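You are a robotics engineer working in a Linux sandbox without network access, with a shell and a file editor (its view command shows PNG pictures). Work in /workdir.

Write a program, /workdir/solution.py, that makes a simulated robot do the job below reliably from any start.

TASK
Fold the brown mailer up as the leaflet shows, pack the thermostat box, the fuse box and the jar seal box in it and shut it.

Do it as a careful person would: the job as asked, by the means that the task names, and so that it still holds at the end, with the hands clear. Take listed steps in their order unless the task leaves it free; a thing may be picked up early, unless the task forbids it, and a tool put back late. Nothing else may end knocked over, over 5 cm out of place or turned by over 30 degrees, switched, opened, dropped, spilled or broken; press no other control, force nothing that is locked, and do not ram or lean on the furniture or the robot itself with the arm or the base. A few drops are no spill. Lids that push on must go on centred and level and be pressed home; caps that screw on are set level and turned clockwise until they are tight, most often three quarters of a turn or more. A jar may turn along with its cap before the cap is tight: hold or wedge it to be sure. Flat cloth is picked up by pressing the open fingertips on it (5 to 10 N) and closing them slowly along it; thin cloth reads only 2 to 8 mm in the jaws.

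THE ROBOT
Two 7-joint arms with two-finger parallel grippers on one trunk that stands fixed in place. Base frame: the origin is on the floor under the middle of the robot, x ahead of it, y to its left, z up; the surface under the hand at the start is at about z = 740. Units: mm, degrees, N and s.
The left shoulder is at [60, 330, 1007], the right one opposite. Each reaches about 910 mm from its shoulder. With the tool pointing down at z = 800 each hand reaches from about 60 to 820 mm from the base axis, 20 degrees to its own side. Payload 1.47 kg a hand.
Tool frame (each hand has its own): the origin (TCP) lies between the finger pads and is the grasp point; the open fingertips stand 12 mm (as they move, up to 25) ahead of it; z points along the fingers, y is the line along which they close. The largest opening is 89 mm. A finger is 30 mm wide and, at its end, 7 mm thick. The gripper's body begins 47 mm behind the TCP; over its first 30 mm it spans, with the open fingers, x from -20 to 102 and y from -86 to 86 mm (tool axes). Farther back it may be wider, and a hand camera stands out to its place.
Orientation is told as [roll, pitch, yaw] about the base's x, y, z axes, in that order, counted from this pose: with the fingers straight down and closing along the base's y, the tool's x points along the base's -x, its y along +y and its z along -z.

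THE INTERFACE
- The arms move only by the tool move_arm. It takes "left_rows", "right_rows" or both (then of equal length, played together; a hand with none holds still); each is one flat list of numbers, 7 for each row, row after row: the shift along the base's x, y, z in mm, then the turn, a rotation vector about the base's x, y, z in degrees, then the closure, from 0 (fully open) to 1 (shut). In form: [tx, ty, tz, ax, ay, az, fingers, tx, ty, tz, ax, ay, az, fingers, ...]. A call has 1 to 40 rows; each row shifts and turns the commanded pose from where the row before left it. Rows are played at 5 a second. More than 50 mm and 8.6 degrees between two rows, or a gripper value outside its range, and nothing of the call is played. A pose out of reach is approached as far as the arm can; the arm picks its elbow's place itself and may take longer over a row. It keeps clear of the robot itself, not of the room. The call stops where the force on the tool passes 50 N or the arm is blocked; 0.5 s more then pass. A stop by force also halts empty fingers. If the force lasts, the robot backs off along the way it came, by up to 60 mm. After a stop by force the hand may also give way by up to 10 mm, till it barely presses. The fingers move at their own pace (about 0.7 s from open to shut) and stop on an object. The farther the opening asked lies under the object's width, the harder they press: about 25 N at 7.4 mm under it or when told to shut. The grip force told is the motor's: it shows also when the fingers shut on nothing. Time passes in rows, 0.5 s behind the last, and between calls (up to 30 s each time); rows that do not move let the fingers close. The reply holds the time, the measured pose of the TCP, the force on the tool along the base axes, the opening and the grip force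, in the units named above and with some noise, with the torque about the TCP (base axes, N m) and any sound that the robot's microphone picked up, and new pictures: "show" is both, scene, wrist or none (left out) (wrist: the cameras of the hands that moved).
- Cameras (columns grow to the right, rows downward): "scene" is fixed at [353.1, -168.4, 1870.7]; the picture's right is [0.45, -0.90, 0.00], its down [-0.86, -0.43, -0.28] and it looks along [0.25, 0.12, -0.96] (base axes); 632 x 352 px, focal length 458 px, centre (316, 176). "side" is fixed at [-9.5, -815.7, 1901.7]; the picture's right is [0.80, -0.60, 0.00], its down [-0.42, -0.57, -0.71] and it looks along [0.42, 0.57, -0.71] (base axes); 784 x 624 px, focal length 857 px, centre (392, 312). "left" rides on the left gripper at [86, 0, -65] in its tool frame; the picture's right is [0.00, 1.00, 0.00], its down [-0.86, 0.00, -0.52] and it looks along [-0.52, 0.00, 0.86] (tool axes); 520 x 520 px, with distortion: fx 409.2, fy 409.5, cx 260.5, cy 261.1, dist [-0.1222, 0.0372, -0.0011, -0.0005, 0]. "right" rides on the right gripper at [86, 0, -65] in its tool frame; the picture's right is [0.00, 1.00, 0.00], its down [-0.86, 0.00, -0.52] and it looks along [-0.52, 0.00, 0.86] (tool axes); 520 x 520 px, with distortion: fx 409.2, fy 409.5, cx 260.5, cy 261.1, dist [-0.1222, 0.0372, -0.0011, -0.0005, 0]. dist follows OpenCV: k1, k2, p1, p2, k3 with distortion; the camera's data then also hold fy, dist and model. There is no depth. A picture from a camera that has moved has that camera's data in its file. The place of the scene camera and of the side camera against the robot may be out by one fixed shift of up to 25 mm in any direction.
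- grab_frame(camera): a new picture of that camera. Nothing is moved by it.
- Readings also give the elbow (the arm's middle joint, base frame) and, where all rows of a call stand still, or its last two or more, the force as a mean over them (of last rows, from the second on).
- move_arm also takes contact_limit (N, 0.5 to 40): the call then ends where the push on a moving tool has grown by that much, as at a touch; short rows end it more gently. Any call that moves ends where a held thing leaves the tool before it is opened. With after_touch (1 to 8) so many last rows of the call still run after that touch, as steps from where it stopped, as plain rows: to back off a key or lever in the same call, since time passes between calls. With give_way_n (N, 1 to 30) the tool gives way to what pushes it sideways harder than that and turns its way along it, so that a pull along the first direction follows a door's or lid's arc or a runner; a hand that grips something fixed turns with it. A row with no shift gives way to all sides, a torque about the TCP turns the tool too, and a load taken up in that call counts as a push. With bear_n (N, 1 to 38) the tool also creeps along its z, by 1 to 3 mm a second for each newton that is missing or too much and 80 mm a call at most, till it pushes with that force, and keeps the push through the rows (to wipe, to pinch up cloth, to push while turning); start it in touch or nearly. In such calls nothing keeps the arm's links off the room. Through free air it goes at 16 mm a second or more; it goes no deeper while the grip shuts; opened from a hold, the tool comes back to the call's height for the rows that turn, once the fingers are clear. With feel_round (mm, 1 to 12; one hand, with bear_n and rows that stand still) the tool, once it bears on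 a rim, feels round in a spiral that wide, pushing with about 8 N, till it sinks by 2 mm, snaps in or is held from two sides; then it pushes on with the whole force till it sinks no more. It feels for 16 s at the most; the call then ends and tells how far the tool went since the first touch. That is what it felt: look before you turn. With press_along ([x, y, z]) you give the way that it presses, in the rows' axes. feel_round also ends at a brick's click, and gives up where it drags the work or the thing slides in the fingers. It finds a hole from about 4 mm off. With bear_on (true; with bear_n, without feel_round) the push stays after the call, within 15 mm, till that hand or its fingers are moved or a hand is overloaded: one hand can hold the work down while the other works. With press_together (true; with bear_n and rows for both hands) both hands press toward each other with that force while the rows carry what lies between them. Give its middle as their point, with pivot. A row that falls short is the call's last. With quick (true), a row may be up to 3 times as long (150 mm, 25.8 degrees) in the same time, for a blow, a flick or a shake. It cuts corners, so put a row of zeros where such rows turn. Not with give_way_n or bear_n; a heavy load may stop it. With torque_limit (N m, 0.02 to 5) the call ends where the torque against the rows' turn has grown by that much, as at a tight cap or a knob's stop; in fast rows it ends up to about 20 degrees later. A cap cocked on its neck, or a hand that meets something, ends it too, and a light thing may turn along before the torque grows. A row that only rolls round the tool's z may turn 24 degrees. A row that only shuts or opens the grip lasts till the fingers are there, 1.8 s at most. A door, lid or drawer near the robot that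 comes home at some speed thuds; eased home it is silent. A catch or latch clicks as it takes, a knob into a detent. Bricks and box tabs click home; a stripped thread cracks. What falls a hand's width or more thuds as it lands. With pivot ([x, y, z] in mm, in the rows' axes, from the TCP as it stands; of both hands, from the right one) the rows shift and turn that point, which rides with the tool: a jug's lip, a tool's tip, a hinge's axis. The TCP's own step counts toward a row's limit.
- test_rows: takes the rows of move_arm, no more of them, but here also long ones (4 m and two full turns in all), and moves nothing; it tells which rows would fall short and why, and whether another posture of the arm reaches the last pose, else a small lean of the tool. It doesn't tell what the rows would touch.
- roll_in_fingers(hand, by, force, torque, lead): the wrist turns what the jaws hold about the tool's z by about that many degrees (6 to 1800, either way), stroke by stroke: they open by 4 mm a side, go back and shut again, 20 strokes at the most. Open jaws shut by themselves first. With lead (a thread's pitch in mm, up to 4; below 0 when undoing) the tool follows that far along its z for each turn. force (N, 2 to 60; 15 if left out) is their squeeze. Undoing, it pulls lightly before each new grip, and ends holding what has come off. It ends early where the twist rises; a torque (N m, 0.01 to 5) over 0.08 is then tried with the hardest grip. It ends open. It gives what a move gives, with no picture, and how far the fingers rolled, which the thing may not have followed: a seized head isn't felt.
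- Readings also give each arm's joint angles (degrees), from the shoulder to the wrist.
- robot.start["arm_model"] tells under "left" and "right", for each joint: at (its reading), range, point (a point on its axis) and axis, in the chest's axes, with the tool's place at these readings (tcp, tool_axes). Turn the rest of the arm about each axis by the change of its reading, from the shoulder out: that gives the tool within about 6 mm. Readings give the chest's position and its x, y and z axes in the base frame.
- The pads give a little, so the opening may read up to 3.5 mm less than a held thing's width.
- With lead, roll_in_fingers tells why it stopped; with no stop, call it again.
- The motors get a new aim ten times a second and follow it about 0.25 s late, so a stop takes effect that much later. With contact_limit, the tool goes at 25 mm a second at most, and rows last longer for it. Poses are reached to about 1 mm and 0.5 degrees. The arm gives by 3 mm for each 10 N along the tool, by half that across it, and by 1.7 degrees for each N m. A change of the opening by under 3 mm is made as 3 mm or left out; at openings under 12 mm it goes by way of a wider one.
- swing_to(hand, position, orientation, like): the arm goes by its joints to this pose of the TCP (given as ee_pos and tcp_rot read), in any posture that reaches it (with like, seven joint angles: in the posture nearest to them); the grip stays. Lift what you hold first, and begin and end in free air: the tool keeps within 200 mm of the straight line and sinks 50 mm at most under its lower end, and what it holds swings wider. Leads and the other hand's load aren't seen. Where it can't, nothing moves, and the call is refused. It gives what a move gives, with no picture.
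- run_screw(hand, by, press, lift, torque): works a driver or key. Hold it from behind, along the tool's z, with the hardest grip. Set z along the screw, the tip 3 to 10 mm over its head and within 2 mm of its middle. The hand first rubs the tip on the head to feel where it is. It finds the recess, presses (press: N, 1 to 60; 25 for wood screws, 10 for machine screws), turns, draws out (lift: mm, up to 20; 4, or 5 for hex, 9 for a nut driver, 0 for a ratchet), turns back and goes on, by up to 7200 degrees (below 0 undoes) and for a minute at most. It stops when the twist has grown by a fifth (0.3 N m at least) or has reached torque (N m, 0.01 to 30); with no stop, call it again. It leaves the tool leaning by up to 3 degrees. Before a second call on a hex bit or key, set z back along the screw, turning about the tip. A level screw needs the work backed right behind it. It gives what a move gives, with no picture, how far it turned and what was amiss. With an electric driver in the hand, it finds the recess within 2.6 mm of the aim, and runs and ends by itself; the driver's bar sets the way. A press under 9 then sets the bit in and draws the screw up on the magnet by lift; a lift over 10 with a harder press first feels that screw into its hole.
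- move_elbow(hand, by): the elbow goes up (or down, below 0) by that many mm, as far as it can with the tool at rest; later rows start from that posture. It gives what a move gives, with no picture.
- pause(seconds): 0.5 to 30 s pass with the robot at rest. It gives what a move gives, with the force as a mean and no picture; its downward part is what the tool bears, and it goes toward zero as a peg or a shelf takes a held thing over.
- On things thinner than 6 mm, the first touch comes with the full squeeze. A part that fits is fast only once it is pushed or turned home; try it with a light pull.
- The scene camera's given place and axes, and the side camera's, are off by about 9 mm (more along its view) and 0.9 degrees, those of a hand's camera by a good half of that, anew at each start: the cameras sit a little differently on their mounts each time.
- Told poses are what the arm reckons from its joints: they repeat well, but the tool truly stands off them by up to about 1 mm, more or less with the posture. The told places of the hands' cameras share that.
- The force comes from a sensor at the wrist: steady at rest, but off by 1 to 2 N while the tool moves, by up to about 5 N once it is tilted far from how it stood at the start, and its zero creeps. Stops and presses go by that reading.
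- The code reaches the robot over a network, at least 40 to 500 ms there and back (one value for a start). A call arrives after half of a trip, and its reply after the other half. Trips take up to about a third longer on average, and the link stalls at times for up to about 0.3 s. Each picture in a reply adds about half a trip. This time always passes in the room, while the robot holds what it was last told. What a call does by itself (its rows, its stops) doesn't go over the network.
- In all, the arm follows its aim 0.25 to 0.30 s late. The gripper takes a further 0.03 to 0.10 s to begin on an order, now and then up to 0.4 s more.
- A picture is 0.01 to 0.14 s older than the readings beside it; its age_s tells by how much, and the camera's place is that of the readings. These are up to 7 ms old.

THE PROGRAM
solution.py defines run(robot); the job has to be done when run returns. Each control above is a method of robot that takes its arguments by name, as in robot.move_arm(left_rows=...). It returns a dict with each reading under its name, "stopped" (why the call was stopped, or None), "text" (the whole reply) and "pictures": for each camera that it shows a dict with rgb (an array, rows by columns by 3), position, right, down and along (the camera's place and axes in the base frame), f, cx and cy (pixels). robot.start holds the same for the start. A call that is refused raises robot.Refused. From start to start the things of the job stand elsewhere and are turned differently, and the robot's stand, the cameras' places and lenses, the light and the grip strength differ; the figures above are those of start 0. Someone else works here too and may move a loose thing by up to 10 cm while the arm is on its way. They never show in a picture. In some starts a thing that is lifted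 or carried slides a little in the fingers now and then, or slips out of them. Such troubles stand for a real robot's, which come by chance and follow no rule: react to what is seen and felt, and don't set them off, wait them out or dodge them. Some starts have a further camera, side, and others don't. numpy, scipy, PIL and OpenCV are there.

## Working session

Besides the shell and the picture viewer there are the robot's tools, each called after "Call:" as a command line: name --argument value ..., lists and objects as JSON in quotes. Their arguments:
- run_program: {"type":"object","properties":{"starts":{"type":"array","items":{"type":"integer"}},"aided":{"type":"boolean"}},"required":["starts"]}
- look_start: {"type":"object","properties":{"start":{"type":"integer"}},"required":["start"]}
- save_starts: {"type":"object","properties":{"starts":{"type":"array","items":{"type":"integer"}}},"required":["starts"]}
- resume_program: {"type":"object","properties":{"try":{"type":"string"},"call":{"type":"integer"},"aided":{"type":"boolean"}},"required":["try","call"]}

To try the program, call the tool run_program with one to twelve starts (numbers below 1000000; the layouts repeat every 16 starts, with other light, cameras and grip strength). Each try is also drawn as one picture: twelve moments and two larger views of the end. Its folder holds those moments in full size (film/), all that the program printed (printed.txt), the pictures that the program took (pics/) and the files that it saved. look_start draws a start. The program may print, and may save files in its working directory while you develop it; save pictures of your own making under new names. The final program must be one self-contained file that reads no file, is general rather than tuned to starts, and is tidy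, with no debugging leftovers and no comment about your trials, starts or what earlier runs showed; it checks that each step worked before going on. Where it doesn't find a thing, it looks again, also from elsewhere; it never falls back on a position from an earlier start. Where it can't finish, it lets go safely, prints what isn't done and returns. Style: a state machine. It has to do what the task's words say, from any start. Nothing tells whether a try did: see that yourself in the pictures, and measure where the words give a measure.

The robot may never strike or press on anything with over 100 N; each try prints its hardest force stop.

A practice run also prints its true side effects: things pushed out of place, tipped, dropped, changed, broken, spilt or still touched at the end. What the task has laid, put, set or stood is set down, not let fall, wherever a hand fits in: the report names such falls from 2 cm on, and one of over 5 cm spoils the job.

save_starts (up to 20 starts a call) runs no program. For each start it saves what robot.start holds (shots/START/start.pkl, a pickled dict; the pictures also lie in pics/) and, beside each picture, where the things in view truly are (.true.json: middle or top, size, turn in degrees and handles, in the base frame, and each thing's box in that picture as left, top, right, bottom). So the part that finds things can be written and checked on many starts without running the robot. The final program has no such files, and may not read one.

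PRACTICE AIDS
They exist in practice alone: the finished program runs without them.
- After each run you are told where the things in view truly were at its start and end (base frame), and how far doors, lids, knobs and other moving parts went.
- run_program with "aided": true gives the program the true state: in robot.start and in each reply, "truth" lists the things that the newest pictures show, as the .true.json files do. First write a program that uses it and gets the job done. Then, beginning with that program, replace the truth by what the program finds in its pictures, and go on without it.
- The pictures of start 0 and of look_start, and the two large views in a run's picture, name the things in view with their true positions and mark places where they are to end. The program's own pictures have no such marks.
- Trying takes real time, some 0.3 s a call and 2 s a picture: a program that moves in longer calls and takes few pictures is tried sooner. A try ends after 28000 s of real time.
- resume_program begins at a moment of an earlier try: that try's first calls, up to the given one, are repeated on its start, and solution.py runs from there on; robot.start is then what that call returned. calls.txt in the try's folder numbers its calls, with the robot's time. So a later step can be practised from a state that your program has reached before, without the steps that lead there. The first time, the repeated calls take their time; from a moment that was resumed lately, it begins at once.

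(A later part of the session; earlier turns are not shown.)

Call:
run_program --starts '[208,211,212,214,215,216,217,218]'

```text
start 208: the program ran to its end; ended at 968 s after 425 calls; force stops 0; side effects: none; picture: runs/105_start208/film.png
truly, at the start (base frame, mm): brown mailer middle [551.0, 137.0, 741.0], turned -112.0 degrees; thermostat box middle [724.0, -325.0, 758.0], turned -130.0 degrees; brown mailer inside top [555.0, 135.0, 743.0], turned -112.0 degrees; fuse box middle [663.0, -273.0, 758.0], turned -130.0 degrees; jar seal box middle [602.0, -222.0, 758.0], turned -130.0 degrees; brown mailer right front ear middle [438.0, 63.0, 741.0], turned to -0.0 degrees (shut 90.0, open 0.0); brown mailer front wall middle [480.0, 166.0, 741.0], turned to 0.0 degrees (shut 90.0, open 0.0); brown mailer right outer wall middle [505.0, 23.0, 741.0], turned to -0.0 degrees (shut 90.0, open 0.0); brown mailer right wall top middle [493.0, -7.0, 741.0], turned to -0.0 degrees (shut 90.0, open 0.0); brown mailer right inner wall middle [481.0, -36.0, 741.0], turned to -0.0 degrees (shut 90.0, open 0.0); brown mailer right back ear middle [580.0, 5.0, 741.0], turned to 0.0 degrees (shut 90.0, open 0.0); brown mailer left front ear middle [523.0, 268.0, 741.0], turned to -0.0 degrees (shut 90.0, open 0.0); brown mailer back wall middle [624.0, 107.0, 741.0], turned to -0.0 degrees (shut 90.0, open 0.0); brown mailer left outer wall middle [598.0, 250.0, 741.0], turned to -0.0 degrees (shut 90.0, open 0.0); brown mailer left wall top middle [610.0, 280.0, 741.0], turned to -0.0 degrees (shut 90.0, open 0.0); brown mailer left back ear middle [664.0, 210.0, 741.0], turned to 0.0 degrees (shut 90.0, open 0.0)
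truly, at the end (base frame, mm): brown mailer middle [575.0, 113.0, 741.0], turned -85.0 degrees; thermostat box middle [577.0, 118.0, 751.0], turned -175.0 degrees; brown mailer inside top [579.0, 113.0, 743.0], turned -85.0 degrees; fuse box middle [574.0, 162.0, 751.0], turned -176.0 degrees; jar seal box middle [580.0, 69.0, 751.0], turned -175.0 degrees; brown mailer right wall top middle [583.0, 23.0, 799.0], turned to 92.9 degrees (shut 90.0, open 0.0); brown mailer left wall top middle [568.0, 203.0, 799.0], turned to 92.8 degrees (shut 90.0, open 0.0); brown mailer right front ear middle [555.0, 21.0, 769.0], turned to 89.4 degrees (shut 90.0, open 0.0); brown mailer right outer wall middle [583.0, 20.0, 771.0], turned to 89.5 degrees (shut 90.0, open 0.0); brown mailer left outer wall middle [567.0, 206.0, 771.0], turned to 89.5 degrees (shut 90.0, open 0.0); brown mailer right lid wing middle [584.0, 31.0, 776.0], turned to 88.9 degrees (shut 90.0, open 0.0); brown mailer left lid wing middle [570.0, 195.0, 776.0], turned to 88.9 degrees (shut 90.0, open 0.0); brown mailer right inner wall middle [583.0, 27.0, 771.0], turned to 86.4 degrees (shut 90.0, open 0.0); brown mailer left inner wall middle [568.0, 199.0, 771.0], turned to 86.5 degrees (shut 90.0, open 0.0); brown mailer left front ear middle [540.0, 200.0, 769.0], turned to 89.4 degrees (shut 90.0, open 0.0); brown mailer left back ear middle [595.0, 205.0, 769.0], turned to 89.4 degrees (shut 90.0, open 0.0)
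truly, parts that move: brown mailer right front ear turns from 90 (shut) to 0 (open) degrees: -0 at the start, -40.6 to 156.4 on the way, 89.4 at the end; brown mailer front wall turns from 90 (shut) to 0 (open) degrees: 0 at the start, 0 to 150.4 on the way, 89.1 at the end; brown mailer right outer wall turns from 90 (shut) to 0 (open) degrees: -0 at the start, -3.2 to 90.5 on the way, 89.5 at the end; brown mailer right wall top turns from 90 (shut) to 0 (open) degrees: -0 at the start, -0.1 to 98.5 on the way, 92.9 at the end; brown mailer right inner wall turns from 90 (shut) to 0 (open) degrees: -0 at the start, -0 to 109 on the way, 86.4 at the end; brown mailer right back ear turns from 90 (shut) to 0 (open) degrees: 0 at the start, -43.4 to 153.2 on the way, 89.4 at the end; brown mailer left front ear turns from 90 (shut) to 0 (open) degrees: -0 at the start, -40.6 to 155.9 on the way, 89.4 at the end; brown mailer back wall turns from 90 (shut) to 0 (open) degrees: -0 at the start, -0 to 93.2 on the way, 91.3 at the end
The mailer is folded, packed and shut.

start 211: the program ran to its end; ended at 848 s after 404 calls; force stops 0; side effects: none; picture: runs/105_start211/film.png
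truly, at the start (base frame, mm): brown mailer middle [650.0, 200.0, 741.0], turned -94.0 degrees; thermostat box middle [742.0, -243.0, 758.0], turned -155.0 degrees; brown mailer inside top [654.0, 199.0, 743.0], turned -94.0 degrees; fuse box middle [708.0, -170.0, 758.0], turned -155.0 degrees; jar seal box middle [674.0, -98.0, 758.0], turned -155.0 degrees; brown mailer front wall middle [572.0, 206.0, 741.0], turned to 0.0 degrees (shut 90.0, open 0.0); brown mailer left front ear middle [582.0, 316.0, 741.0], turned to -0.0 degrees (shut 90.0, open 0.0); brown mailer right front ear middle [565.0, 95.0, 741.0], turned to -0.0 degrees (shut 90.0, open 0.0); spares order board middle [706.0, -166.0, 745.0], turned -155.0 degrees; brown mailer right inner wall middle [635.0, 14.0, 741.0], turned to -0.0 degrees (shut 90.0, open 0.0); brown mailer right wall top middle [637.0, 45.0, 741.0], turned to -0.0 degrees (shut 90.0, open 0.0); brown mailer left outer wall middle [659.0, 322.0, 741.0], turned to -0.0 degrees (shut 90.0, open 0.0); brown mailer right outer wall middle [640.0, 77.0, 741.0], turned to -0.0 degrees (shut 90.0, open 0.0); brown mailer left wall top middle [662.0, 354.0, 741.0], turned to -0.0 degrees (shut 90.0, open 0.0); blue plug middle [680.0, -439.0, 746.0], turned 90.0 degrees; brown mailer left inner wall middle [664.0, 385.0, 741.0], turned to -0.0 degrees (shut 90.0, open 0.0)
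truly, at the end (base frame, mm): brown mailer middle [612.0, 107.0, 741.0], turned -86.0 degrees; thermostat box middle [616.0, 113.0, 751.0], turned -176.0 degrees; brown mailer inside top [616.0, 107.0, 743.0], turned -86.0 degrees; fuse box middle [614.0, 156.0, 751.0], turned -178.0 degrees; jar seal box middle [617.0, 66.0, 751.0], turned -176.0 degrees; brown mailer right wall top middle [618.0, 17.0, 799.0], turned to 92.9 degrees (shut 90.0, open 0.0); brown mailer left wall top middle [607.0, 197.0, 799.0], turned to 92.4 degrees (shut 90.0, open 0.0); brown mailer right front ear middle [590.0, 15.0, 769.0], turned to 89.4 degrees (shut 90.0, open 0.0); brown mailer right outer wall middle [618.0, 13.0, 771.0], turned to 89.5 degrees (shut 90.0, open 0.0); brown mailer right lid wing middle [619.0, 25.0, 776.0], turned to 89.7 degrees (shut 90.0, open 0.0); brown mailer left outer wall middle [606.0, 200.0, 771.0], turned to 89.5 degrees (shut 90.0, open 0.0); brown mailer left lid wing middle [608.0, 189.0, 776.0], turned to 90.1 degrees (shut 90.0, open 0.0); brown mailer right inner wall middle [618.0, 20.0, 771.0], turned to 86.3 degrees (shut 90.0, open 0.0); brown mailer left inner wall middle [607.0, 193.0, 771.0], turned to 86.9 degrees (shut 90.0, open 0.0); brown mailer left front ear middle [578.0, 195.0, 769.0], turned to 89.4 degrees (shut 90.0, open 0.0); brown mailer left back ear middle [634.0, 198.0, 769.0], turned to 89.4 degrees (shut 90.0, open 0.0)
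truly, parts that move: brown mailer front wall turns from 90 (shut) to 0 (open) degrees: 0 at the start, 0 to 148.9 on the way, 89.1 at the end; brown mailer left front ear turns from 90 (shut) to 0 (open) degrees: -0 at the start, -34.5 to 153.3 on the way, 89.4 at the end; brown mailer right front ear turns from 90 (shut) to 0 (open) degrees: -0 at the start, -34.5 to 158.6 on the way, 89.4 at the end; brown mailer right inner wall turns from 90 (shut) to 0 (open) degrees: -0 at the start, -0 to 105 on the way, 86.3 at the end; brown mailer right wall top turns from 90 (shut) to 0 (open) degrees: -0 at the start, -0.1 to 98.7 on the way, 92.9 at the end; brown mailer left outer wall turns from 90 (shut) to 0 (open) degrees: -0 at the start, -0 to 90.4 on the way, 89.5 at the end; brown mailer right outer wall turns from 90 (shut) to 0 (open) degrees: -0 at the start, -0.5 to 90.4 on the way, 89.5 at the end; brown mailer left wall top turns from 90 (shut) to 0 (open) degrees: -0 at the start, -0 to 98.2 on the way, 92.4 at the end
The mailer is folded, packed and shut.

start 212: the program ran to its end; ended at 982 s after 423 calls; force stops 0; side effects: none; picture: runs/105_start212/film.png
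truly, at the start (base frame, mm): brown mailer middle [573.0, 161.0, 741.0], turned -99.0 degrees; thermostat box middle [598.0, -121.0, 758.0], turned 101.0 degrees; brown mailer inside top [577.0, 160.0, 743.0], turned -99.0 degrees; fuse box middle [677.0, -105.0, 758.0], turned 101.0 degrees; jar seal box middle [755.0, -89.0, 758.0], turned 101.0 degrees; brown mailer front wall middle [496.0, 173.0, 741.0], turned to 0.0 degrees (shut 90.0, open 0.0); brown mailer right front ear middle [480.0, 63.0, 741.0], turned to -0.0 degrees (shut 90.0, open 0.0); brown mailer left front ear middle [515.0, 282.0, 741.0], turned to -0.0 degrees (shut 90.0, open 0.0); brown mailer right outer wall middle [553.0, 40.0, 741.0], turned to -0.0 degrees (shut 90.0, open 0.0); brown mailer left outer wall middle [592.0, 282.0, 741.0], turned to -0.0 degrees (shut 90.0, open 0.0); brown mailer right wall top middle [548.0, 8.0, 741.0], turned to -0.0 degrees (shut 90.0, open 0.0); brown mailer right inner wall middle [543.0, -23.0, 741.0], turned to -0.0 degrees (shut 90.0, open 0.0); brown mailer left wall top middle [597.0, 314.0, 741.0], turned to -0.0 degrees (shut 90.0, open 0.0); brown mailer back wall middle [650.0, 148.0, 741.0], turned to -0.0 degrees (shut 90.0, open 0.0); brown mailer left inner wall middle [602.0, 345.0, 741.0], turned to -0.0 degrees (shut 90.0, open 0.0); brown mailer right back ear middle [631.0, 39.0, 741.0], turned to 0.0 degrees (shut 90.0, open 0.0)
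truly, at the end (base frame, mm): brown mailer middle [571.0, 113.0, 741.0], turned -87.0 degrees; thermostat box middle [576.0, 116.0, 751.0], turned 2.0 degrees; brown mailer inside top [575.0, 113.0, 743.0], turned -87.0 degrees; fuse box middle [574.0, 158.0, 751.0], turned 3.0 degrees; jar seal box middle [578.0, 73.0, 751.0], turned 2.0 degrees; brown mailer right wall top middle [576.0, 23.0, 799.0], turned to 92.8 degrees (shut 90.0, open 0.0); brown mailer left wall top middle [567.0, 203.0, 799.0], turned to 92.6 degrees (shut 90.0, open 0.0); brown mailer right front ear middle [548.0, 22.0, 769.0], turned to 89.4 degrees (shut 90.0, open 0.0); brown mailer right outer wall middle [576.0, 20.0, 771.0], turned to 89.5 degrees (shut 90.0, open 0.0); brown mailer right lid wing middle [577.0, 31.0, 776.0], turned to 88.9 degrees (shut 90.0, open 0.0); brown mailer left outer wall middle [567.0, 207.0, 771.0], turned to 89.5 degrees (shut 90.0, open 0.0); brown mailer right inner wall middle [576.0, 27.0, 771.0], turned to 86.4 degrees (shut 90.0, open 0.0); brown mailer left lid wing middle [569.0, 195.0, 776.0], turned to 88.9 degrees (shut 90.0, open 0.0); brown mailer left inner wall middle [567.0, 199.0, 771.0], turned to 86.6 degrees (shut 90.0, open 0.0); brown mailer left front ear middle [539.0, 202.0, 769.0], turned to 89.4 degrees (shut 90.0, open 0.0); brown mailer left back ear middle [594.0, 204.0, 769.0], turned to 89.4 degrees (shut 90.0, open 0.0)
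truly, parts that move: brown mailer front wall turns from 90 (shut) to 0 (open) degrees: 0 at the start, 0 to 149.8 on the way, 89.1 at the end; brown mailer right front ear turns from 90 (shut) to 0 (open) degrees: -0 at the start, -38.4 to 154.8 on the way, 89.4 at the end; brown mailer left front ear turns from 90 (shut) to 0 (open) degrees: -0 at the start, -38.4 to 156.3 on the way, 89.4 at the end; brown mailer right outer wall turns from 90 (shut) to 0 (open) degrees: -0 at the start, -1.2 to 90.4 on the way, 89.5 at the end; brown mailer left outer wall turns from 90 (shut) to 0 (open) degrees: -0 at the start, -0 to 90.4 on the way, 89.5 at the end; brown mailer right wall top turns from 90 (shut) to 0 (open) degrees: -0 at the start, -0.1 to 98.4 on the way, 92.8 at the end; brown mailer right inner wall turns from 90 (shut) to 0 (open) degrees: -0 at the start, -0 to 108.9 on the way, 86.4 at the end; brown mailer left wall top turns from 90 (shut) to 0 (open) degrees: -0 at the start, -0 to 98.5 on the way, 92.6 at the end
The mailer is folded, packed and shut.

start 214: the program ran to its end; ended at 941 s after 430 calls; force stops 0; side effects: none; picture: runs/105_start214/film.png
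truly, at the start (base frame, mm): brown mailer middle [574.0, 190.0, 741.0], turned -65.0 degrees; thermostat box middle [534.0, -219.0, 758.0], turned 122.0 degrees; brown mailer inside top [577.0, 191.0, 743.0], turned -65.0 degrees; fuse box middle [602.0, -176.0, 758.0], turned 122.0 degrees; jar seal box middle [670.0, -134.0, 758.0], turned 122.0 degrees; brown mailer front wall middle [503.0, 157.0, 741.0], turned to 0.0 degrees (shut 90.0, open 0.0); brown mailer left front ear middle [458.0, 258.0, 741.0], turned to -0.0 degrees (shut 90.0, open 0.0); brown mailer right front ear middle [551.0, 57.0, 741.0], turned to -0.0 degrees (shut 90.0, open 0.0); brown mailer left outer wall middle [522.0, 301.0, 741.0], turned to -0.0 degrees (shut 90.0, open 0.0); brown mailer left wall top middle [509.0, 330.0, 741.0], turned to -0.0 degrees (shut 90.0, open 0.0); brown mailer right outer wall middle [626.0, 79.0, 741.0], turned to -0.0 degrees (shut 90.0, open 0.0); brown mailer left inner wall middle [495.0, 359.0, 741.0], turned to -0.0 degrees (shut 90.0, open 0.0); brown mailer back wall middle [645.0, 223.0, 741.0], turned to -0.0 degrees (shut 90.0, open 0.0); spares order board middle [606.0, -174.0, 745.0], turned 122.0 degrees; brown mailer right wall top middle [639.0, 49.0, 741.0], turned to -0.0 degrees (shut 90.0, open 0.0); brown mailer left back ear middle [596.0, 323.0, 741.0], turned to 0.0 degrees (shut 90.0, open 0.0)
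truly, at the end (base frame, mm): brown mailer middle [568.0, 118.0, 741.0], turned -91.0 degrees; thermostat box middle [570.0, 118.0, 751.0], turned 180.0 degrees; brown mailer inside top [572.0, 118.0, 743.0], turned -91.0 degrees; fuse box middle [571.0, 163.0, 751.0], turned -179.0 degrees; jar seal box middle [569.0, 78.0, 751.0], turned -180.0 degrees; brown mailer right wall top middle [567.0, 28.0, 800.0], turned to 87.3 degrees (shut 90.0, open 0.0); brown mailer left wall top middle [570.0, 208.0, 799.0], turned to 92.5 degrees (shut 90.0, open 0.0); brown mailer right front ear middle [539.0, 29.0, 769.0], turned to 89.4 degrees (shut 90.0, open 0.0); brown mailer right outer wall middle [567.0, 25.0, 771.0], turned to 89.5 degrees (shut 90.0, open 0.0); brown mailer left outer wall middle [570.0, 212.0, 771.0], turned to 89.5 degrees (shut 90.0, open 0.0); brown mailer right lid wing middle [569.0, 36.0, 776.0], turned to 88.9 degrees (shut 90.0, open 0.0); brown mailer left lid wing middle [571.0, 201.0, 776.0], turned to 88.9 degrees (shut 90.0, open 0.0); brown mailer right inner wall middle [567.0, 32.0, 772.0], turned to 92.0 degrees (shut 90.0, open 0.0); brown mailer left inner wall middle [570.0, 205.0, 771.0], turned to 86.8 degrees (shut 90.0, open 0.0); brown mailer left front ear middle [542.0, 209.0, 769.0], turned to 89.4 degrees (shut 90.0, open 0.0); brown mailer left back ear middle [597.0, 208.0, 769.0], turned to 89.4 degrees (shut 90.0, open 0.0)
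truly, parts that move: brown mailer front wall turns from 90 (shut) to 0 (open) degrees: 0 at the start, 0 to 147.5 on the way, 89.1 at the end; brown mailer left front ear turns from 90 (shut) to 0 (open) degrees: -0 at the start, -29.3 to 154.6 on the way, 89.4 at the end; brown mailer right front ear turns from 90 (shut) to 0 (open) degrees: -0 at the start, -29.3 to 163 on the way, 89.4 at the end; brown mailer left outer wall turns from 90 (shut) to 0 (open) degrees: -0 at the start, -0 to 90.4 on the way, 89.5 at the end; brown mailer left wall top turns from 90 (shut) to 0 (open) degrees: -0 at the start, -0 to 98.1 on the way, 92.5 at the end; brown mailer right outer wall turns from 90 (shut) to 0 (open) degrees: -0 at the start, -5.2 to 90.4 on the way, 89.5 at the end; brown mailer left inner wall turns from 90 (shut) to 0 (open) degrees: -0 at the start, -0 to 109.5 on the way, 86.8 at the end; brown mailer back wall turns from 90 (shut) to 0 (open) degrees: -0 at the start, -0 to 94.5 on the way, 91.3 at the end
The mailer is folded, packed and shut.

start 215: the program ran to its end; ended at 926 s after 417 calls; force stops 0; side effects: none; picture: runs/105_start215/film.png
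truly, at the start (base frame, mm): brown mailer middle [547.0, 150.0, 741.0], turned -108.0 degrees; thermostat box middle [725.0, -253.0, 758.0], turned -118.0 degrees; brown mailer inside top [551.0, 149.0, 743.0], turned -108.0 degrees; fuse box middle [654.0, -216.0, 758.0], turned -118.0 degrees; jar seal box middle [584.0, -178.0, 758.0], turned -118.0 degrees; brown mailer front wall middle [473.0, 175.0, 741.0], turned to 0.0 degrees (shut 90.0, open 0.0); brown mailer right front ear middle [440.0, 68.0, 741.0], turned to -0.0 degrees (shut 90.0, open 0.0); brown mailer left front ear middle [509.0, 280.0, 741.0], turned to -0.0 degrees (shut 90.0, open 0.0); brown mailer right outer wall middle [509.0, 34.0, 741.0], turned to -0.0 degrees (shut 90.0, open 0.0); brown mailer left outer wall middle [585.0, 267.0, 741.0], turned to -0.0 degrees (shut 90.0, open 0.0); brown mailer back wall middle [621.0, 126.0, 741.0], turned to -0.0 degrees (shut 90.0, open 0.0); brown mailer right wall top middle [499.0, 3.0, 741.0], turned to -0.0 degrees (shut 90.0, open 0.0); brown mailer left wall top middle [595.0, 298.0, 741.0], turned to -0.0 degrees (shut 90.0, open 0.0); brown mailer right back ear middle [585.0, 21.0, 741.0], turned to 0.0 degrees (shut 90.0, open 0.0); brown mailer right inner wall middle [489.0, -27.0, 741.0], turned to -0.0 degrees (shut 90.0, open 0.0); brown mailer left back ear middle [654.0, 232.0, 741.0], turned to 0.0 degrees (shut 90.0, open 0.0)
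truly, at the end (base frame, mm): brown mailer middle [572.0, 115.0, 741.0], turned -89.0 degrees; thermostat box middle [577.0, 120.0, 751.0], turned -178.0 degrees; brown mailer inside top [576.0, 115.0, 743.0], turned -89.0 degrees; fuse box middle [576.0, 164.0, 751.0], turned -179.0 degrees; jar seal box middle [578.0, 71.0, 751.0], turned -178.0 degrees; brown mailer right wall top middle [575.0, 25.0, 799.0], turned to 92.7 degrees (shut 90.0, open 0.0); brown mailer left wall top middle [570.0, 205.0, 799.0], turned to 92.7 degrees (shut 90.0, open 0.0); brown mailer right front ear middle [546.0, 24.0, 769.0], turned to 89.4 degrees (shut 90.0, open 0.0); brown mailer right outer wall middle [575.0, 21.0, 771.0], turned to 89.5 degrees (shut 90.0, open 0.0); brown mailer right lid wing middle [576.0, 33.0, 776.0], turned to 88.9 degrees (shut 90.0, open 0.0); brown mailer left outer wall middle [570.0, 208.0, 771.0], turned to 89.5 degrees (shut 90.0, open 0.0); brown mailer right inner wall middle [574.0, 28.0, 771.0], turned to 86.6 degrees (shut 90.0, open 0.0); brown mailer left lid wing middle [572.0, 197.0, 776.0], turned to 88.9 degrees (shut 90.0, open 0.0); brown mailer left inner wall middle [570.0, 201.0, 771.0], turned to 86.6 degrees (shut 90.0, open 0.0); brown mailer left front ear middle [542.0, 204.0, 769.0], turned to 89.4 degrees (shut 90.0, open 0.0); brown mailer left back ear middle [597.0, 206.0, 769.0], turned to 89.4 degrees (shut 90.0, open 0.0)
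truly, parts that move: brown mailer front wall turns from 90 (shut) to 0 (open) degrees: 0 at the start, 0 to 149.3 on the way, 89.1 at the end; brown mailer right front ear turns from 90 (shut) to 0 (open) degrees: -0 at the start, -36.6 to 156 on the way, 89.4 at the end; brown mailer left front ear turns from 90 (shut) to 0 (open) degrees: -0 at the start, -36.6 to 156 on the way, 89.4 at the end; brown mailer right outer wall turns from 90 (shut) to 0 (open) degrees: -0 at the start, -1.8 to 90.4 on the way, 89.5 at the end; brown mailer left outer wall turns from 90 (shut) to 0 (open) degrees: -0 at the start, -0 to 90.4 on the way, 89.5 at the end; brown mailer back wall turns from 90 (shut) to 0 (open) degrees: -0 at the start, -0 to 160.5 on the way, 91.3 at the end; brown mailer right wall top turns from 90 (shut) to 0 (open) degrees: -0 at the start, -0.1 to 98.7 on the way, 92.7 at the end; brown mailer left wall top turns from 90 (shut) to 0 (open) degrees: -0 at the start, -0 to 98.5 on the way, 92.7 at the end
The mailer is folded, packed and shut.

start 216: the program ran to its end; ended at 822 s after 367 calls; force stops 0; side effects: none; picture: runs/105_start216/film.png
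truly, at the start (base frame, mm): brown mailer middle [583.0, 247.0, 741.0], turned -88.0 degrees; thermostat box middle [773.0, -192.0, 758.0], turned -116.0 degrees; brown mailer inside top [587.0, 248.0, 743.0], turned -88.0 degrees; fuse box middle [701.0, -157.0, 758.0], turned -116.0 degrees; jar seal box middle [629.0, -122.0, 758.0], turned -116.0 degrees; brown mailer front wall middle [505.0, 245.0, 741.0], turned to -0.0 degrees (shut 90.0, open 0.0); brown mailer right front ear middle [510.0, 134.0, 741.0], turned to -0.0 degrees (shut 90.0, open 0.0); brown mailer left front ear middle [503.0, 356.0, 741.0], turned to -0.0 degrees (shut 90.0, open 0.0); brown mailer right outer wall middle [587.0, 125.0, 741.0], turned to -0.0 degrees (shut 90.0, open 0.0); brown mailer left outer wall middle [579.0, 370.0, 741.0], turned to -0.0 degrees (shut 90.0, open 0.0); brown mailer right wall top middle [588.0, 93.0, 741.0], turned to -0.0 degrees (shut 90.0, open 0.0); brown mailer left wall top middle [578.0, 402.0, 741.0], turned to -0.0 degrees (shut 90.0, open 0.0); brown mailer back wall middle [661.0, 250.0, 741.0], turned to -0.0 degrees (shut 90.0, open 0.0); brown mailer right inner wall middle [589.0, 61.0, 741.0], turned to 0.0 degrees (shut 90.0, open 0.0); brown mailer left inner wall middle [577.0, 434.0, 741.0], turned to -0.0 degrees (shut 90.0, open 0.0); brown mailer right back ear middle [663.0, 139.0, 741.0], turned to 0.0 degrees (shut 90.0, open 0.0)
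truly, at the end (base frame, mm): brown mailer middle [558.0, 204.0, 741.0], turned -75.0 degrees; thermostat box middle [773.0, -192.0, 758.0], turned -116.0 degrees; brown mailer inside top [562.0, 205.0, 743.0], turned -75.0 degrees; fuse box middle [701.0, -157.0, 758.0], turned -116.0 degrees; jar seal box middle [629.0, -122.0, 758.0], turned -116.0 degrees; brown mailer left wall top middle [522.0, 334.0, 785.0], turned to 38.8 degrees (shut 90.0, open 0.0); brown mailer left lid wing middle [597.0, 321.0, 845.0], turned to -18.6 degrees (shut 90.0, open 0.0); brown mailer left inner wall middle [528.0, 311.0, 801.0], turned to 70.0 degrees (shut 90.0, open 0.0); yellow plug middle [630.0, -524.0, 746.0], turned 90.0 degrees; yellow plug middle [630.0, -566.0, 746.0], turned 90.0 degrees; blue plug middle [630.0, -481.0, 746.0], turned 90.0 degrees; blue plug middle [630.0, -439.0, 746.0], turned 90.0 degrees; brown mailer left outer wall middle [527.0, 314.0, 762.0], turned to 44.2 degrees (shut 90.0, open 0.0); brown mailer left front ear middle [503.0, 285.0, 771.0], turned to 83.4 degrees (shut 90.0, open 0.0); brown mailer left back ear middle [564.0, 304.0, 772.0], turned to 77.8 degrees (shut 90.0, open 0.0); brown mailer tuck flap middle [624.0, 222.0, 919.0], turned to -0.0 degrees (shut 90.0, open 0.0)
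truly, parts that move: brown mailer front wall turns from 90 (shut) to 0 (open) degrees: -0 at the start, -0 to 148.2 on the way, 83.2 at the end; brown mailer right front ear turns from 90 (shut) to 0 (open) degrees: -0 at the start, -31.7 to 156.1 on the way, 81.8 at the end; brown mailer left front ear turns from 90 (shut) to 0 (open) degrees: -0 at the start, -31.7 to 155.7 on the way, 83.4 at the end; brown mailer right outer wall turns from 90 (shut) to 0 (open) degrees: -0 at the start, -1.4 to 6.3 on the way, 0.3 at the end; brown mailer left outer wall turns from 90 (shut) to 0 (open) degrees: -0 at the start, -0 to 90.4 on the way, 44.2 at the end; brown mailer right wall top turns from 90 (shut) to 0 (open) degrees: -0 at the start, -0.1 to 1.6 on the way, 1.1 at the end; brown mailer left wall top turns from 90 (shut) to 0 (open) degrees: -0 at the start, -0.1 to 81.7 on the way, 38.8 at the end; brown mailer back wall turns from 90 (shut) to 0 (open) degrees: -0 at the start, -0 to 92.9 on the way, 81.2 at the end
left side: the side wall does not click home
left side: the side wall does not click home
left side: the side wall does not click home
left side: the side wall does not click home
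left side: the side wall does not click home
Not done: left side and the steps after it.

start 217: the program ran to its end; ended at 954 s after 464 calls; force stops 0; side effects: none; picture: runs/105_start217/film.png
truly, at the start (base frame, mm): brown mailer middle [571.0, 224.0, 741.0], turned -92.0 degrees; thermostat box middle [732.0, 12.0, 758.0], turned -13.0 degrees; brown mailer inside top [575.0, 224.0, 743.0], turned -92.0 degrees; fuse box middle [714.0, -66.0, 758.0], turned -13.0 degrees; jar seal box middle [696.0, -144.0, 758.0], turned -13.0 degrees; brown mailer front wall middle [493.0, 226.0, 741.0], turned to 0.0 degrees (shut 90.0, open 0.0); brown mailer left front ear middle [498.0, 338.0, 741.0], turned to -0.0 degrees (shut 90.0, open 0.0); brown mailer left outer wall middle [574.0, 346.0, 741.0], turned to -0.0 degrees (shut 90.0, open 0.0); brown mailer left wall top middle [576.0, 379.0, 741.0], turned to -0.0 degrees (shut 90.0, open 0.0); brown mailer right front ear middle [491.0, 115.0, 741.0], turned to -0.0 degrees (shut 90.0, open 0.0); brown mailer left inner wall middle [577.0, 410.0, 741.0], turned to -0.0 degrees (shut 90.0, open 0.0); brown mailer back wall middle [649.0, 221.0, 741.0], turned to -0.0 degrees (shut 90.0, open 0.0); brown mailer left back ear middle [651.0, 333.0, 741.0], turned to 0.0 degrees (shut 90.0, open 0.0); brown mailer right outer wall middle [567.0, 102.0, 741.0], turned to -0.0 degrees (shut 90.0, open 0.0); brown mailer right wall top middle [566.0, 69.0, 741.0], turned to -0.0 degrees (shut 90.0, open 0.0); brown mailer right inner wall middle [565.0, 38.0, 741.0], turned to -0.0 degrees (shut 90.0, open 0.0)
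truly, at the end (base frame, mm): brown mailer middle [571.0, 114.0, 741.0], turned -87.0 degrees; thermostat box middle [573.0, 120.0, 751.0], turned 4.0 degrees; brown mailer inside top [575.0, 114.0, 743.0], turned -87.0 degrees; fuse box middle [572.0, 162.0, 751.0], turned 3.0 degrees; jar seal box middle [578.0, 72.0, 751.0], turned 4.0 degrees; brown mailer right wall top middle [577.0, 24.0, 799.0], turned to 92.7 degrees (shut 90.0, open 0.0); brown mailer left wall top middle [566.0, 204.0, 799.0], turned to 92.4 degrees (shut 90.0, open 0.0); brown mailer right outer wall middle [577.0, 20.0, 771.0], turned to 89.5 degrees (shut 90.0, open 0.0); brown mailer right lid wing middle [578.0, 32.0, 776.0], turned to 88.9 degrees (shut 90.0, open 0.0); brown mailer left outer wall middle [566.0, 207.0, 771.0], turned to 89.5 degrees (shut 90.0, open 0.0); brown mailer right inner wall middle [577.0, 28.0, 771.0], turned to 86.6 degrees (shut 90.0, open 0.0); brown mailer left lid wing middle [568.0, 196.0, 776.0], turned to 88.9 degrees (shut 90.0, open 0.0); brown mailer left inner wall middle [566.0, 200.0, 771.0], turned to 86.9 degrees (shut 90.0, open 0.0); brown mailer left front ear middle [538.0, 202.0, 769.0], turned to 89.4 degrees (shut 90.0, open 0.0); brown mailer left back ear middle [593.0, 205.0, 769.0], turned to 89.4 degrees (shut 90.0, open 0.0); brown mailer right back ear middle [604.0, 26.0, 769.0], turned to 89.4 degrees (shut 90.0, open 0.0)
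truly, parts that move: brown mailer front wall turns from 90 (shut) to 0 (open) degrees: 0 at the start, 0 to 148.6 on the way, 89.1 at the end; brown mailer left front ear turns from 90 (shut) to 0 (open) degrees: -0 at the start, -33.3 to 154.2 on the way, 89.4 at the end; brown mailer left outer wall turns from 90 (shut) to 0 (open) degrees: -0 at the start, -0 to 90.4 on the way, 89.5 at the end; brown mailer left wall top turns from 90 (shut) to 0 (open) degrees: -0 at the start, -0 to 94.3 on the way, 92.4 at the end; brown mailer right front ear turns from 90 (shut) to 0 (open) degrees: -0 at the start, -33.3 to 155 on the way, 89.4 at the end; brown mailer left inner wall turns from 90 (shut) to 0 (open) degrees: -0 at the start, -0 to 109.6 on the way, 86.9 at the end; brown mailer back wall turns from 90 (shut) to 0 (open) degrees: -0 at the start, -0 to 93 on the way, 91.3 at the end; brown mailer left back ear turns from 90 (shut) to 0 (open) degrees: 0 at the start, -40.7 to 148.7 on the way, 89.4 at the end
pack: the right hand stopped: stopped in row 8 (right hand): the held thing left the tool; the commanded pose is now the measured one
pack: the thermostat box is not between the fingers
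The mailer is folded, packed and shut.

start 218: the program ran to its end; ended at 1096 s after 473 calls; force stops 0; side effects: none; picture: runs/105_start218/film.png
truly, at the start (base frame, mm): brown mailer middle [573.0, 187.0, 741.0], turned -118.0 degrees; thermostat box middle [686.0, -239.0, 758.0], turned -166.0 degrees; brown mailer inside top [577.0, 185.0, 743.0], turned -118.0 degrees; fuse box middle [667.0, -162.0, 758.0], turned -166.0 degrees; jar seal box middle [647.0, -84.0, 758.0], turned -166.0 degrees; brown mailer right front ear middle [454.0, 123.0, 741.0], turned to -0.0 degrees (shut 90.0, open 0.0); brown mailer front wall middle [504.0, 223.0, 741.0], turned to 0.0 degrees (shut 90.0, open 0.0); brown mailer right outer wall middle [516.0, 78.0, 741.0], turned to -0.0 degrees (shut 90.0, open 0.0); brown mailer right wall top middle [502.0, 49.0, 741.0], turned to -0.0 degrees (shut 90.0, open 0.0); brown mailer left front ear middle [557.0, 321.0, 741.0], turned to -0.0 degrees (shut 90.0, open 0.0); brown mailer right inner wall middle [487.0, 21.0, 741.0], turned to -0.0 degrees (shut 90.0, open 0.0); brown mailer right back ear middle [590.0, 53.0, 741.0], turned to 0.0 degrees (shut 90.0, open 0.0); brown mailer back wall middle [642.0, 150.0, 741.0], turned to -0.0 degrees (shut 90.0, open 0.0); brown mailer left outer wall middle [630.0, 295.0, 741.0], turned to -0.0 degrees (shut 90.0, open 0.0); brown mailer left wall top middle [645.0, 324.0, 741.0], turned to -0.0 degrees (shut 90.0, open 0.0); brown mailer left back ear middle [692.0, 250.0, 741.0], turned to 0.0 degrees (shut 90.0, open 0.0)
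truly, at the end (base frame, mm): brown mailer middle [565.0, 116.0, 741.0], turned -87.0 degrees; thermostat box middle [567.0, 128.0, 751.0], turned -177.0 degrees; brown mailer inside top [569.0, 116.0, 743.0], turned -87.0 degrees; fuse box middle [566.0, 165.0, 751.0], turned -178.0 degrees; jar seal box middle [570.0, 74.0, 751.0], turned -178.0 degrees; brown mailer right wall top middle [570.0, 26.0, 799.0], turned to 92.9 degrees (shut 90.0, open 0.0); brown mailer left wall top middle [561.0, 206.0, 799.0], turned to 92.5 degrees (shut 90.0, open 0.0); brown mailer right front ear middle [542.0, 24.0, 769.0], turned to 89.4 degrees (shut 90.0, open 0.0); brown mailer right outer wall middle [570.0, 22.0, 771.0], turned to 89.5 degrees (shut 90.0, open 0.0); brown mailer left outer wall middle [561.0, 209.0, 771.0], turned to 89.5 degrees (shut 90.0, open 0.0); brown mailer right lid wing middle [571.0, 33.0, 776.0], turned to 88.9 degrees (shut 90.0, open 0.0); brown mailer left lid wing middle [563.0, 198.0, 776.0], turned to 88.9 degrees (shut 90.0, open 0.0); brown mailer right inner wall middle [570.0, 29.0, 771.0], turned to 86.4 degrees (shut 90.0, open 0.0); brown mailer left inner wall middle [561.0, 202.0, 771.0], turned to 86.8 degrees (shut 90.0, open 0.0); brown mailer left front ear middle [533.0, 204.0, 769.0], turned to 89.4 degrees (shut 90.0, open 0.0); brown mailer left back ear middle [588.0, 207.0, 769.0], turned to 89.4 degrees (shut 90.0, open 0.0)
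truly, parts that move: brown mailer right front ear turns from 90 (shut) to 0 (open) degrees: -0 at the start, -35.4 to 156.7 on the way, 89.4 at the end; brown mailer front wall turns from 90 (shut) to 0 (open) degrees: 0 at the start, 0 to 149 on the way, 89.1 at the end; brown mailer right outer wall turns from 90 (shut) to 0 (open) degrees: -0 at the start, -3.3 to 90.4 on the way, 89.5 at the end; brown mailer right wall top turns from 90 (shut) to 0 (open) degrees: -0 at the start, -0.1 to 98.6 on the way, 92.9 at the end; brown mailer left front ear turns from 90 (shut) to 0 (open) degrees: -0 at the start, -35.4 to 156.3 on the way, 89.4 at the end; brown mailer right inner wall turns from 90 (shut) to 0 (open) degrees: -0 at the start, -0 to 110.3 on the way, 86.4 at the end; brown mailer right back ear turns from 90 (shut) to 0 (open) degrees: 0 at the start, -46 to 146.9 on the way, 89.4 at the end; brown mailer back wall turns from 90 (shut) to 0 (open) degrees: -0 at the start, -0 to 92.9 on the way, 91.3 at the end
shut: the lid does not go down
The mailer is folded, packed and shut.
```

```bash
cd /workdir; echo == 216; sed -n '/STATE back_wall/,$p' runs/105_start216/full.txt | grep -v SWING | cut -c1-120 | head -56
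```

```text
== 216
STATE back_wall t=136 #65 
    see p22 sl [561.4 209.5  20.3] err  0.93 
tilted t=151 #72 l [131.5 128.7  43.3] F [ 0.1 -0.1  0.5] gap 49.9 
level t=155 #74 r [-49.2 -29.9  31.5] F [ 0.8 -3.1 -1.2] gap 3.1 
pinch t=159 #76 l [131.7  89.3  10.8] F [-1.1 -3.1  0.4] gap 3.1 
pin t=182 #87 r [   1.1 -184.6   12.1] F [ 0.3 -0.5 23. ] gap 0.0 
90 t=187 #88 l [47.2 95.2 84.9] F [-0.  -0.9 -0.4] gap 6.7 
back t=192 #89 l [-21.1  89.   51.7] F [-2.9 -2.7  9.8] gap 4.1 
back t=193 #90 l [-22.9  88.8  49. ] F [-4.8 -2.1 13.8] gap 4.1 
back t=195 #91 l [-24.4  88.5  46.9] F [-6.  -1.9 16.5] gap 4.1 
back t=197 #92 l [-26.1  88.5  44.7] F [-5.9 -0.9 18.8] gap 4.3 
back t=198 #93 l [-27.8  88.3  42.1] F [-6.9 -0.2 23.2] gap 4.3 
back t=200 #94 l [-27.5  88.6  41.5] F [-3.6 -0.3 28.4] gap 6.0 
back t=202 #95 l [-28.   88.3  40.6] F [-3.4  0.6 33.3] gap 6.0 
back pressed t=202 #95 l [-28.   88.3  40.6] F [-3.4  0.6 33.3] gap 6.0 
    see p24 slr [551.4 211.6  24.9] err  0.82 B=88 wL=-22
STATE right_ears t=223 #106 
    see p27 sl [551.4 210.6  25. ] err  0.93 
pinch t=238 #112 l [-52.9  30.2  31.1] F [-0.1 -0.7  0.7] gap 2.9 
    see p29 sr [558.1 207.1   3.1] err  0.90 eRB=-13
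   ear back [ 0.5 -2.2 -0.6]
   ear front [-0.2 -1.5 -0.8]
    see p31 sr [557.6 207.1   3.3] err  0.91 eRB=85
STATE left_ears t=281 #134 
    see p33 sr [557.6 206.1   3.6] err  0.94 
pinch t=299 #143 r [-49.9 -30.   30.6] F [0.6 0.4 0.4] gap 2.9 
    see p35 sl [554.7 204.5  15.1] err  0.94 eLB=-14
   ear back [ 1.2  1.7 -0.2]
   ear front [-0.9  1.5 -0.1]
    see p37 sl [554.9 204.8  15.1] err  0.95 eLB=85
STATE left_side t=346 #166 
    see p39 sl [554.8 204.8  15.1] err  0.95 
nudge t=354 #171 l [ 41.   55.  110.9] F [ 1.9 -0.2  1.6] gap 0.0 
nudged t=358 #173 l [ 98.4 159.1 110.4] F [ 0.2 -0.8  0.6] gap 0.0 
tilted t=368 #175 l [ -1.6 239.6  40.7] F [-0.  -0.9  0.2] gap 0.0 
level t=373 #177 r [-48.6 -30.   31.1] F [ 0.9 -0.1  0.9] gap 2.9 
rolled t=389 #182 l [-1.5 89.7 30.5] F [-0.2  0.1  5.8] gap 10.8 
touched t=398 #187 l [-4.1 86.5 70.8] F [-0.2 -0.3  1.1] gap 0.0 
pressed t=400 #188 l [-3.6 82.3 69.1] F [-5.5 -2.8 25.6] gap 0.0 
left side: the side wall does not click home
STATE left_side t=424 #197 
    see p41 slr [557.  205.6  15.2] err  0.90 LO=50 LT=58 LI=41
    see p44 sr [557.3 205.5  15.4] err  0.92 
pinch t=453 #208 r [-52.7 -29.8  30.9] F [0.7 0.5 0.3] gap 2.9 
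    see p46 sl [559.  204.6  15.4] err  0.95 
nudge t=462 #214 l [ 42.5  55.7 111.6] F [3.  0.4 1.4] gap 0.0 
nudged t=466 #216 l [ 98.5 159.5 110.5] F [ 0.4 -0.1 -0.6] gap 0.0 
rolled t=484 #221 l [-2.2 89.9 32.3] F [-0.9  1.9  2.6] gap 10.3 
touched t=492 #226 l [-4.3 87.2 71.6] F [-0.2  0.3  1.3] gap 0.0 
pressed t=494 #227 l [-4.2 81.7 69.6] F [-5.6 -3.  25.4] gap 0.0 
left side: the side wall does not click home
STATE left_side t=520 #237 
    see p48 slr [559.9 205.5  15.6] err  0.89 LO=49 LT=58 LI=41
    see p51 sr [560.4 205.8  15.7] err  0.93 
pinch t=549 #248 r [-52.  -30.4  30.7] F [0.6 0.3 0.3] gap 2.9 
    see p53 sl [560.6 205.5  16. ] err  0.94 
```

```bash
cd /workdir && for d in runs/105_start*; do echo "${d#runs/}"; grep -E "^(back pressed|nudge |touched|pressed)| B=" $d/full.txt | head -8 | sed -E 's/t=[0-9]+ #[0-9]+ //; s/ +/ /g; s/gap 0.0//; s/see p[0-9]+ slr \[[^]]*\] err//; s/\[.heard.*click.*/CLICK/; s/^(touched|nudge) . \[([^]]*)\] F (\[[^]]*\])/\1 \2 \3/' | tr '\n' '|' | cut -c1-420; echo; done
```

```text
105_start208
back pressed l [-29.4 87. 33.8] F [ 0. -4.6 15.3] gap 5.5 |  0.84 B=91 wL=-20|nudge  41.2 55.1 110.9 [2.2 0.2 1.7]  |touched -4.3 87.4 69.3 [-0.1 -0.5 0.7]  CLICK|pressed l [-3.3 86. 67.2] F [-4.6 0.1 26.2]  |touched  -3.1 -88.1 69.9 [-0.2 -0. 0.8]  |pressed r [ -2. -86.2 68. ] F [-9.7 -3.4 25.8]  |

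105_start211
back pressed l [-34.2 87.1 32.6] F [-8.7 -0.3 21.1] gap 3.1 |  0.82 B=93 wL=-19|nudge  41.4 54.7 110.7 [0.8 1.4 0. ]  |touched -4.1 86.4 69.4 [-0.1 -0.2 0.9]  |pressed l [-3.4 84.9 67.5] F [-4.4 0.7 23.6]  |touched  -3.1 -87. 70.2 [0.1 0.5 1. ]  CLICK|pressed r [ -0.8 -84.4 66.1] F [-8.7 -1.4 26.2]  |

105_start212
back pressed l [-30. 89. 34.5] F [-2.7 -1.9 17.4] gap 3.7 |  0.83 B=93 wL=-16|nudge  41.7 56.4 110.1 [2.7 1. 2.2]  |touched -3.2 87.4 69.5 [ 0.1 -0. -0.1]  CLICK|pressed l [-1.7 84.7 65.4] F [-2.3 -0.1 25.5]  |touched  -3.2 -88. 69.7 [ 0.1 -0. 0.4]  |pressed r [ -1.9 -86. 67.9] F [-10. -3. 25.7]  |

105_start214
back pressed l [-29.5 87.1 34.1] F [-3.6 -1.6 19.7] gap 3.5 |  0.69 B=95 wL=-18|nudge  41.6 55.5 110.3 [ 1.2 -0.1 1.5]  |touched -4.5 86.8 69.6 [-0.2 0.3 0.8]  CLICK|pressed l [-3.7 85.3 67.3] F [-4.5 1.4 26.4]  |touched  -4.1 -85.6 69.5 [-0.4 0.1 1.1]  CLICK|pressed r [ -3. -81.6 55.9] F [-11.1 -0.1 26.4]  |

105_start215
back pressed l [-29.9 87.9 33.6] F [-2.1 -3.2 17.1] gap 4.0 |  0.86 B=93 wL=-16|nudge  41.5 55.4 110.2 [ 2. -0.1 2.6]  |touched -3.6 88. 69.5 [-0. -0.1 1.3]  CLICK|pressed l [-3. 86.3 67.5] F [-4.6 1.4 27.7]  |touched  -4. -87.5 69.5 [ 0.1 -0.2 0.5]  |pressed r [ -2.3 -85.6 67.4] F [-10.1 -3.2 25.7]  |

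105_start216
back pressed l [-28. 88.3 40.6] F [-3.4 0.6 33.3] gap 6.0 |  0.82 B=88 wL=-22|nudge  41. 55. 110.9 [ 1.9 -0.2 1.6]  |touched -4.1 86.5 70.8 [-0.2 -0.3 1.1]  |pressed l [-3.6 82.3 69.1] F [-5.5 -2.8 25.6]  |nudge  42.5 55.7 111.6 [3. 0.4 1.4]  |touched -4.3 87.2 71.6 [-0.2 0.3 1.3]  |pressed l [-4.2 81.7 69.6] F [-5.6 -3. 25.4]  |

105_start217
back pressed l [-26.6 89.4 40.2] F [-1.8 1.2 34.6] gap 8.1 |  0.86 B=87 wL=-18|nudge  41.5 55.1 110.6 [2.1 0.1 3.6]  |touched -3.4 87.3 69.5 [ 0.1 -0.4 0.2]  CLICK|pressed l [-3.2 85.5 67.4] F [-4.4 0.5 25.1]  |touched  -3.8 -87.8 69.6 [ 0.4 -0.2 0.6]  |pressed r [ -1.8 -86.3 67.5] F [-10.7 -3.9 27.5]  |

105_start218
back pressed l [-29.5 89. 37.2] F [-2.9 -1.4 16.4] gap 3.6 |  0.86 B=92 wL=-20|nudge  41.6 55.5 111.1 [ 2.6 -0.3 2.1]  |touched -3.9 87.5 69.6 [-0. 0.3 0.8]  |pressed l [-3.8 85.9 67.3] F [-5.6 0.9 26.8]  |touched  -4.6 -87.4 69.5 [0.3 0.2 0.7]  CLICK|pressed r [ -2.7 -85.4 67.3] F [-9.1 -1.9 25.1]  |
```

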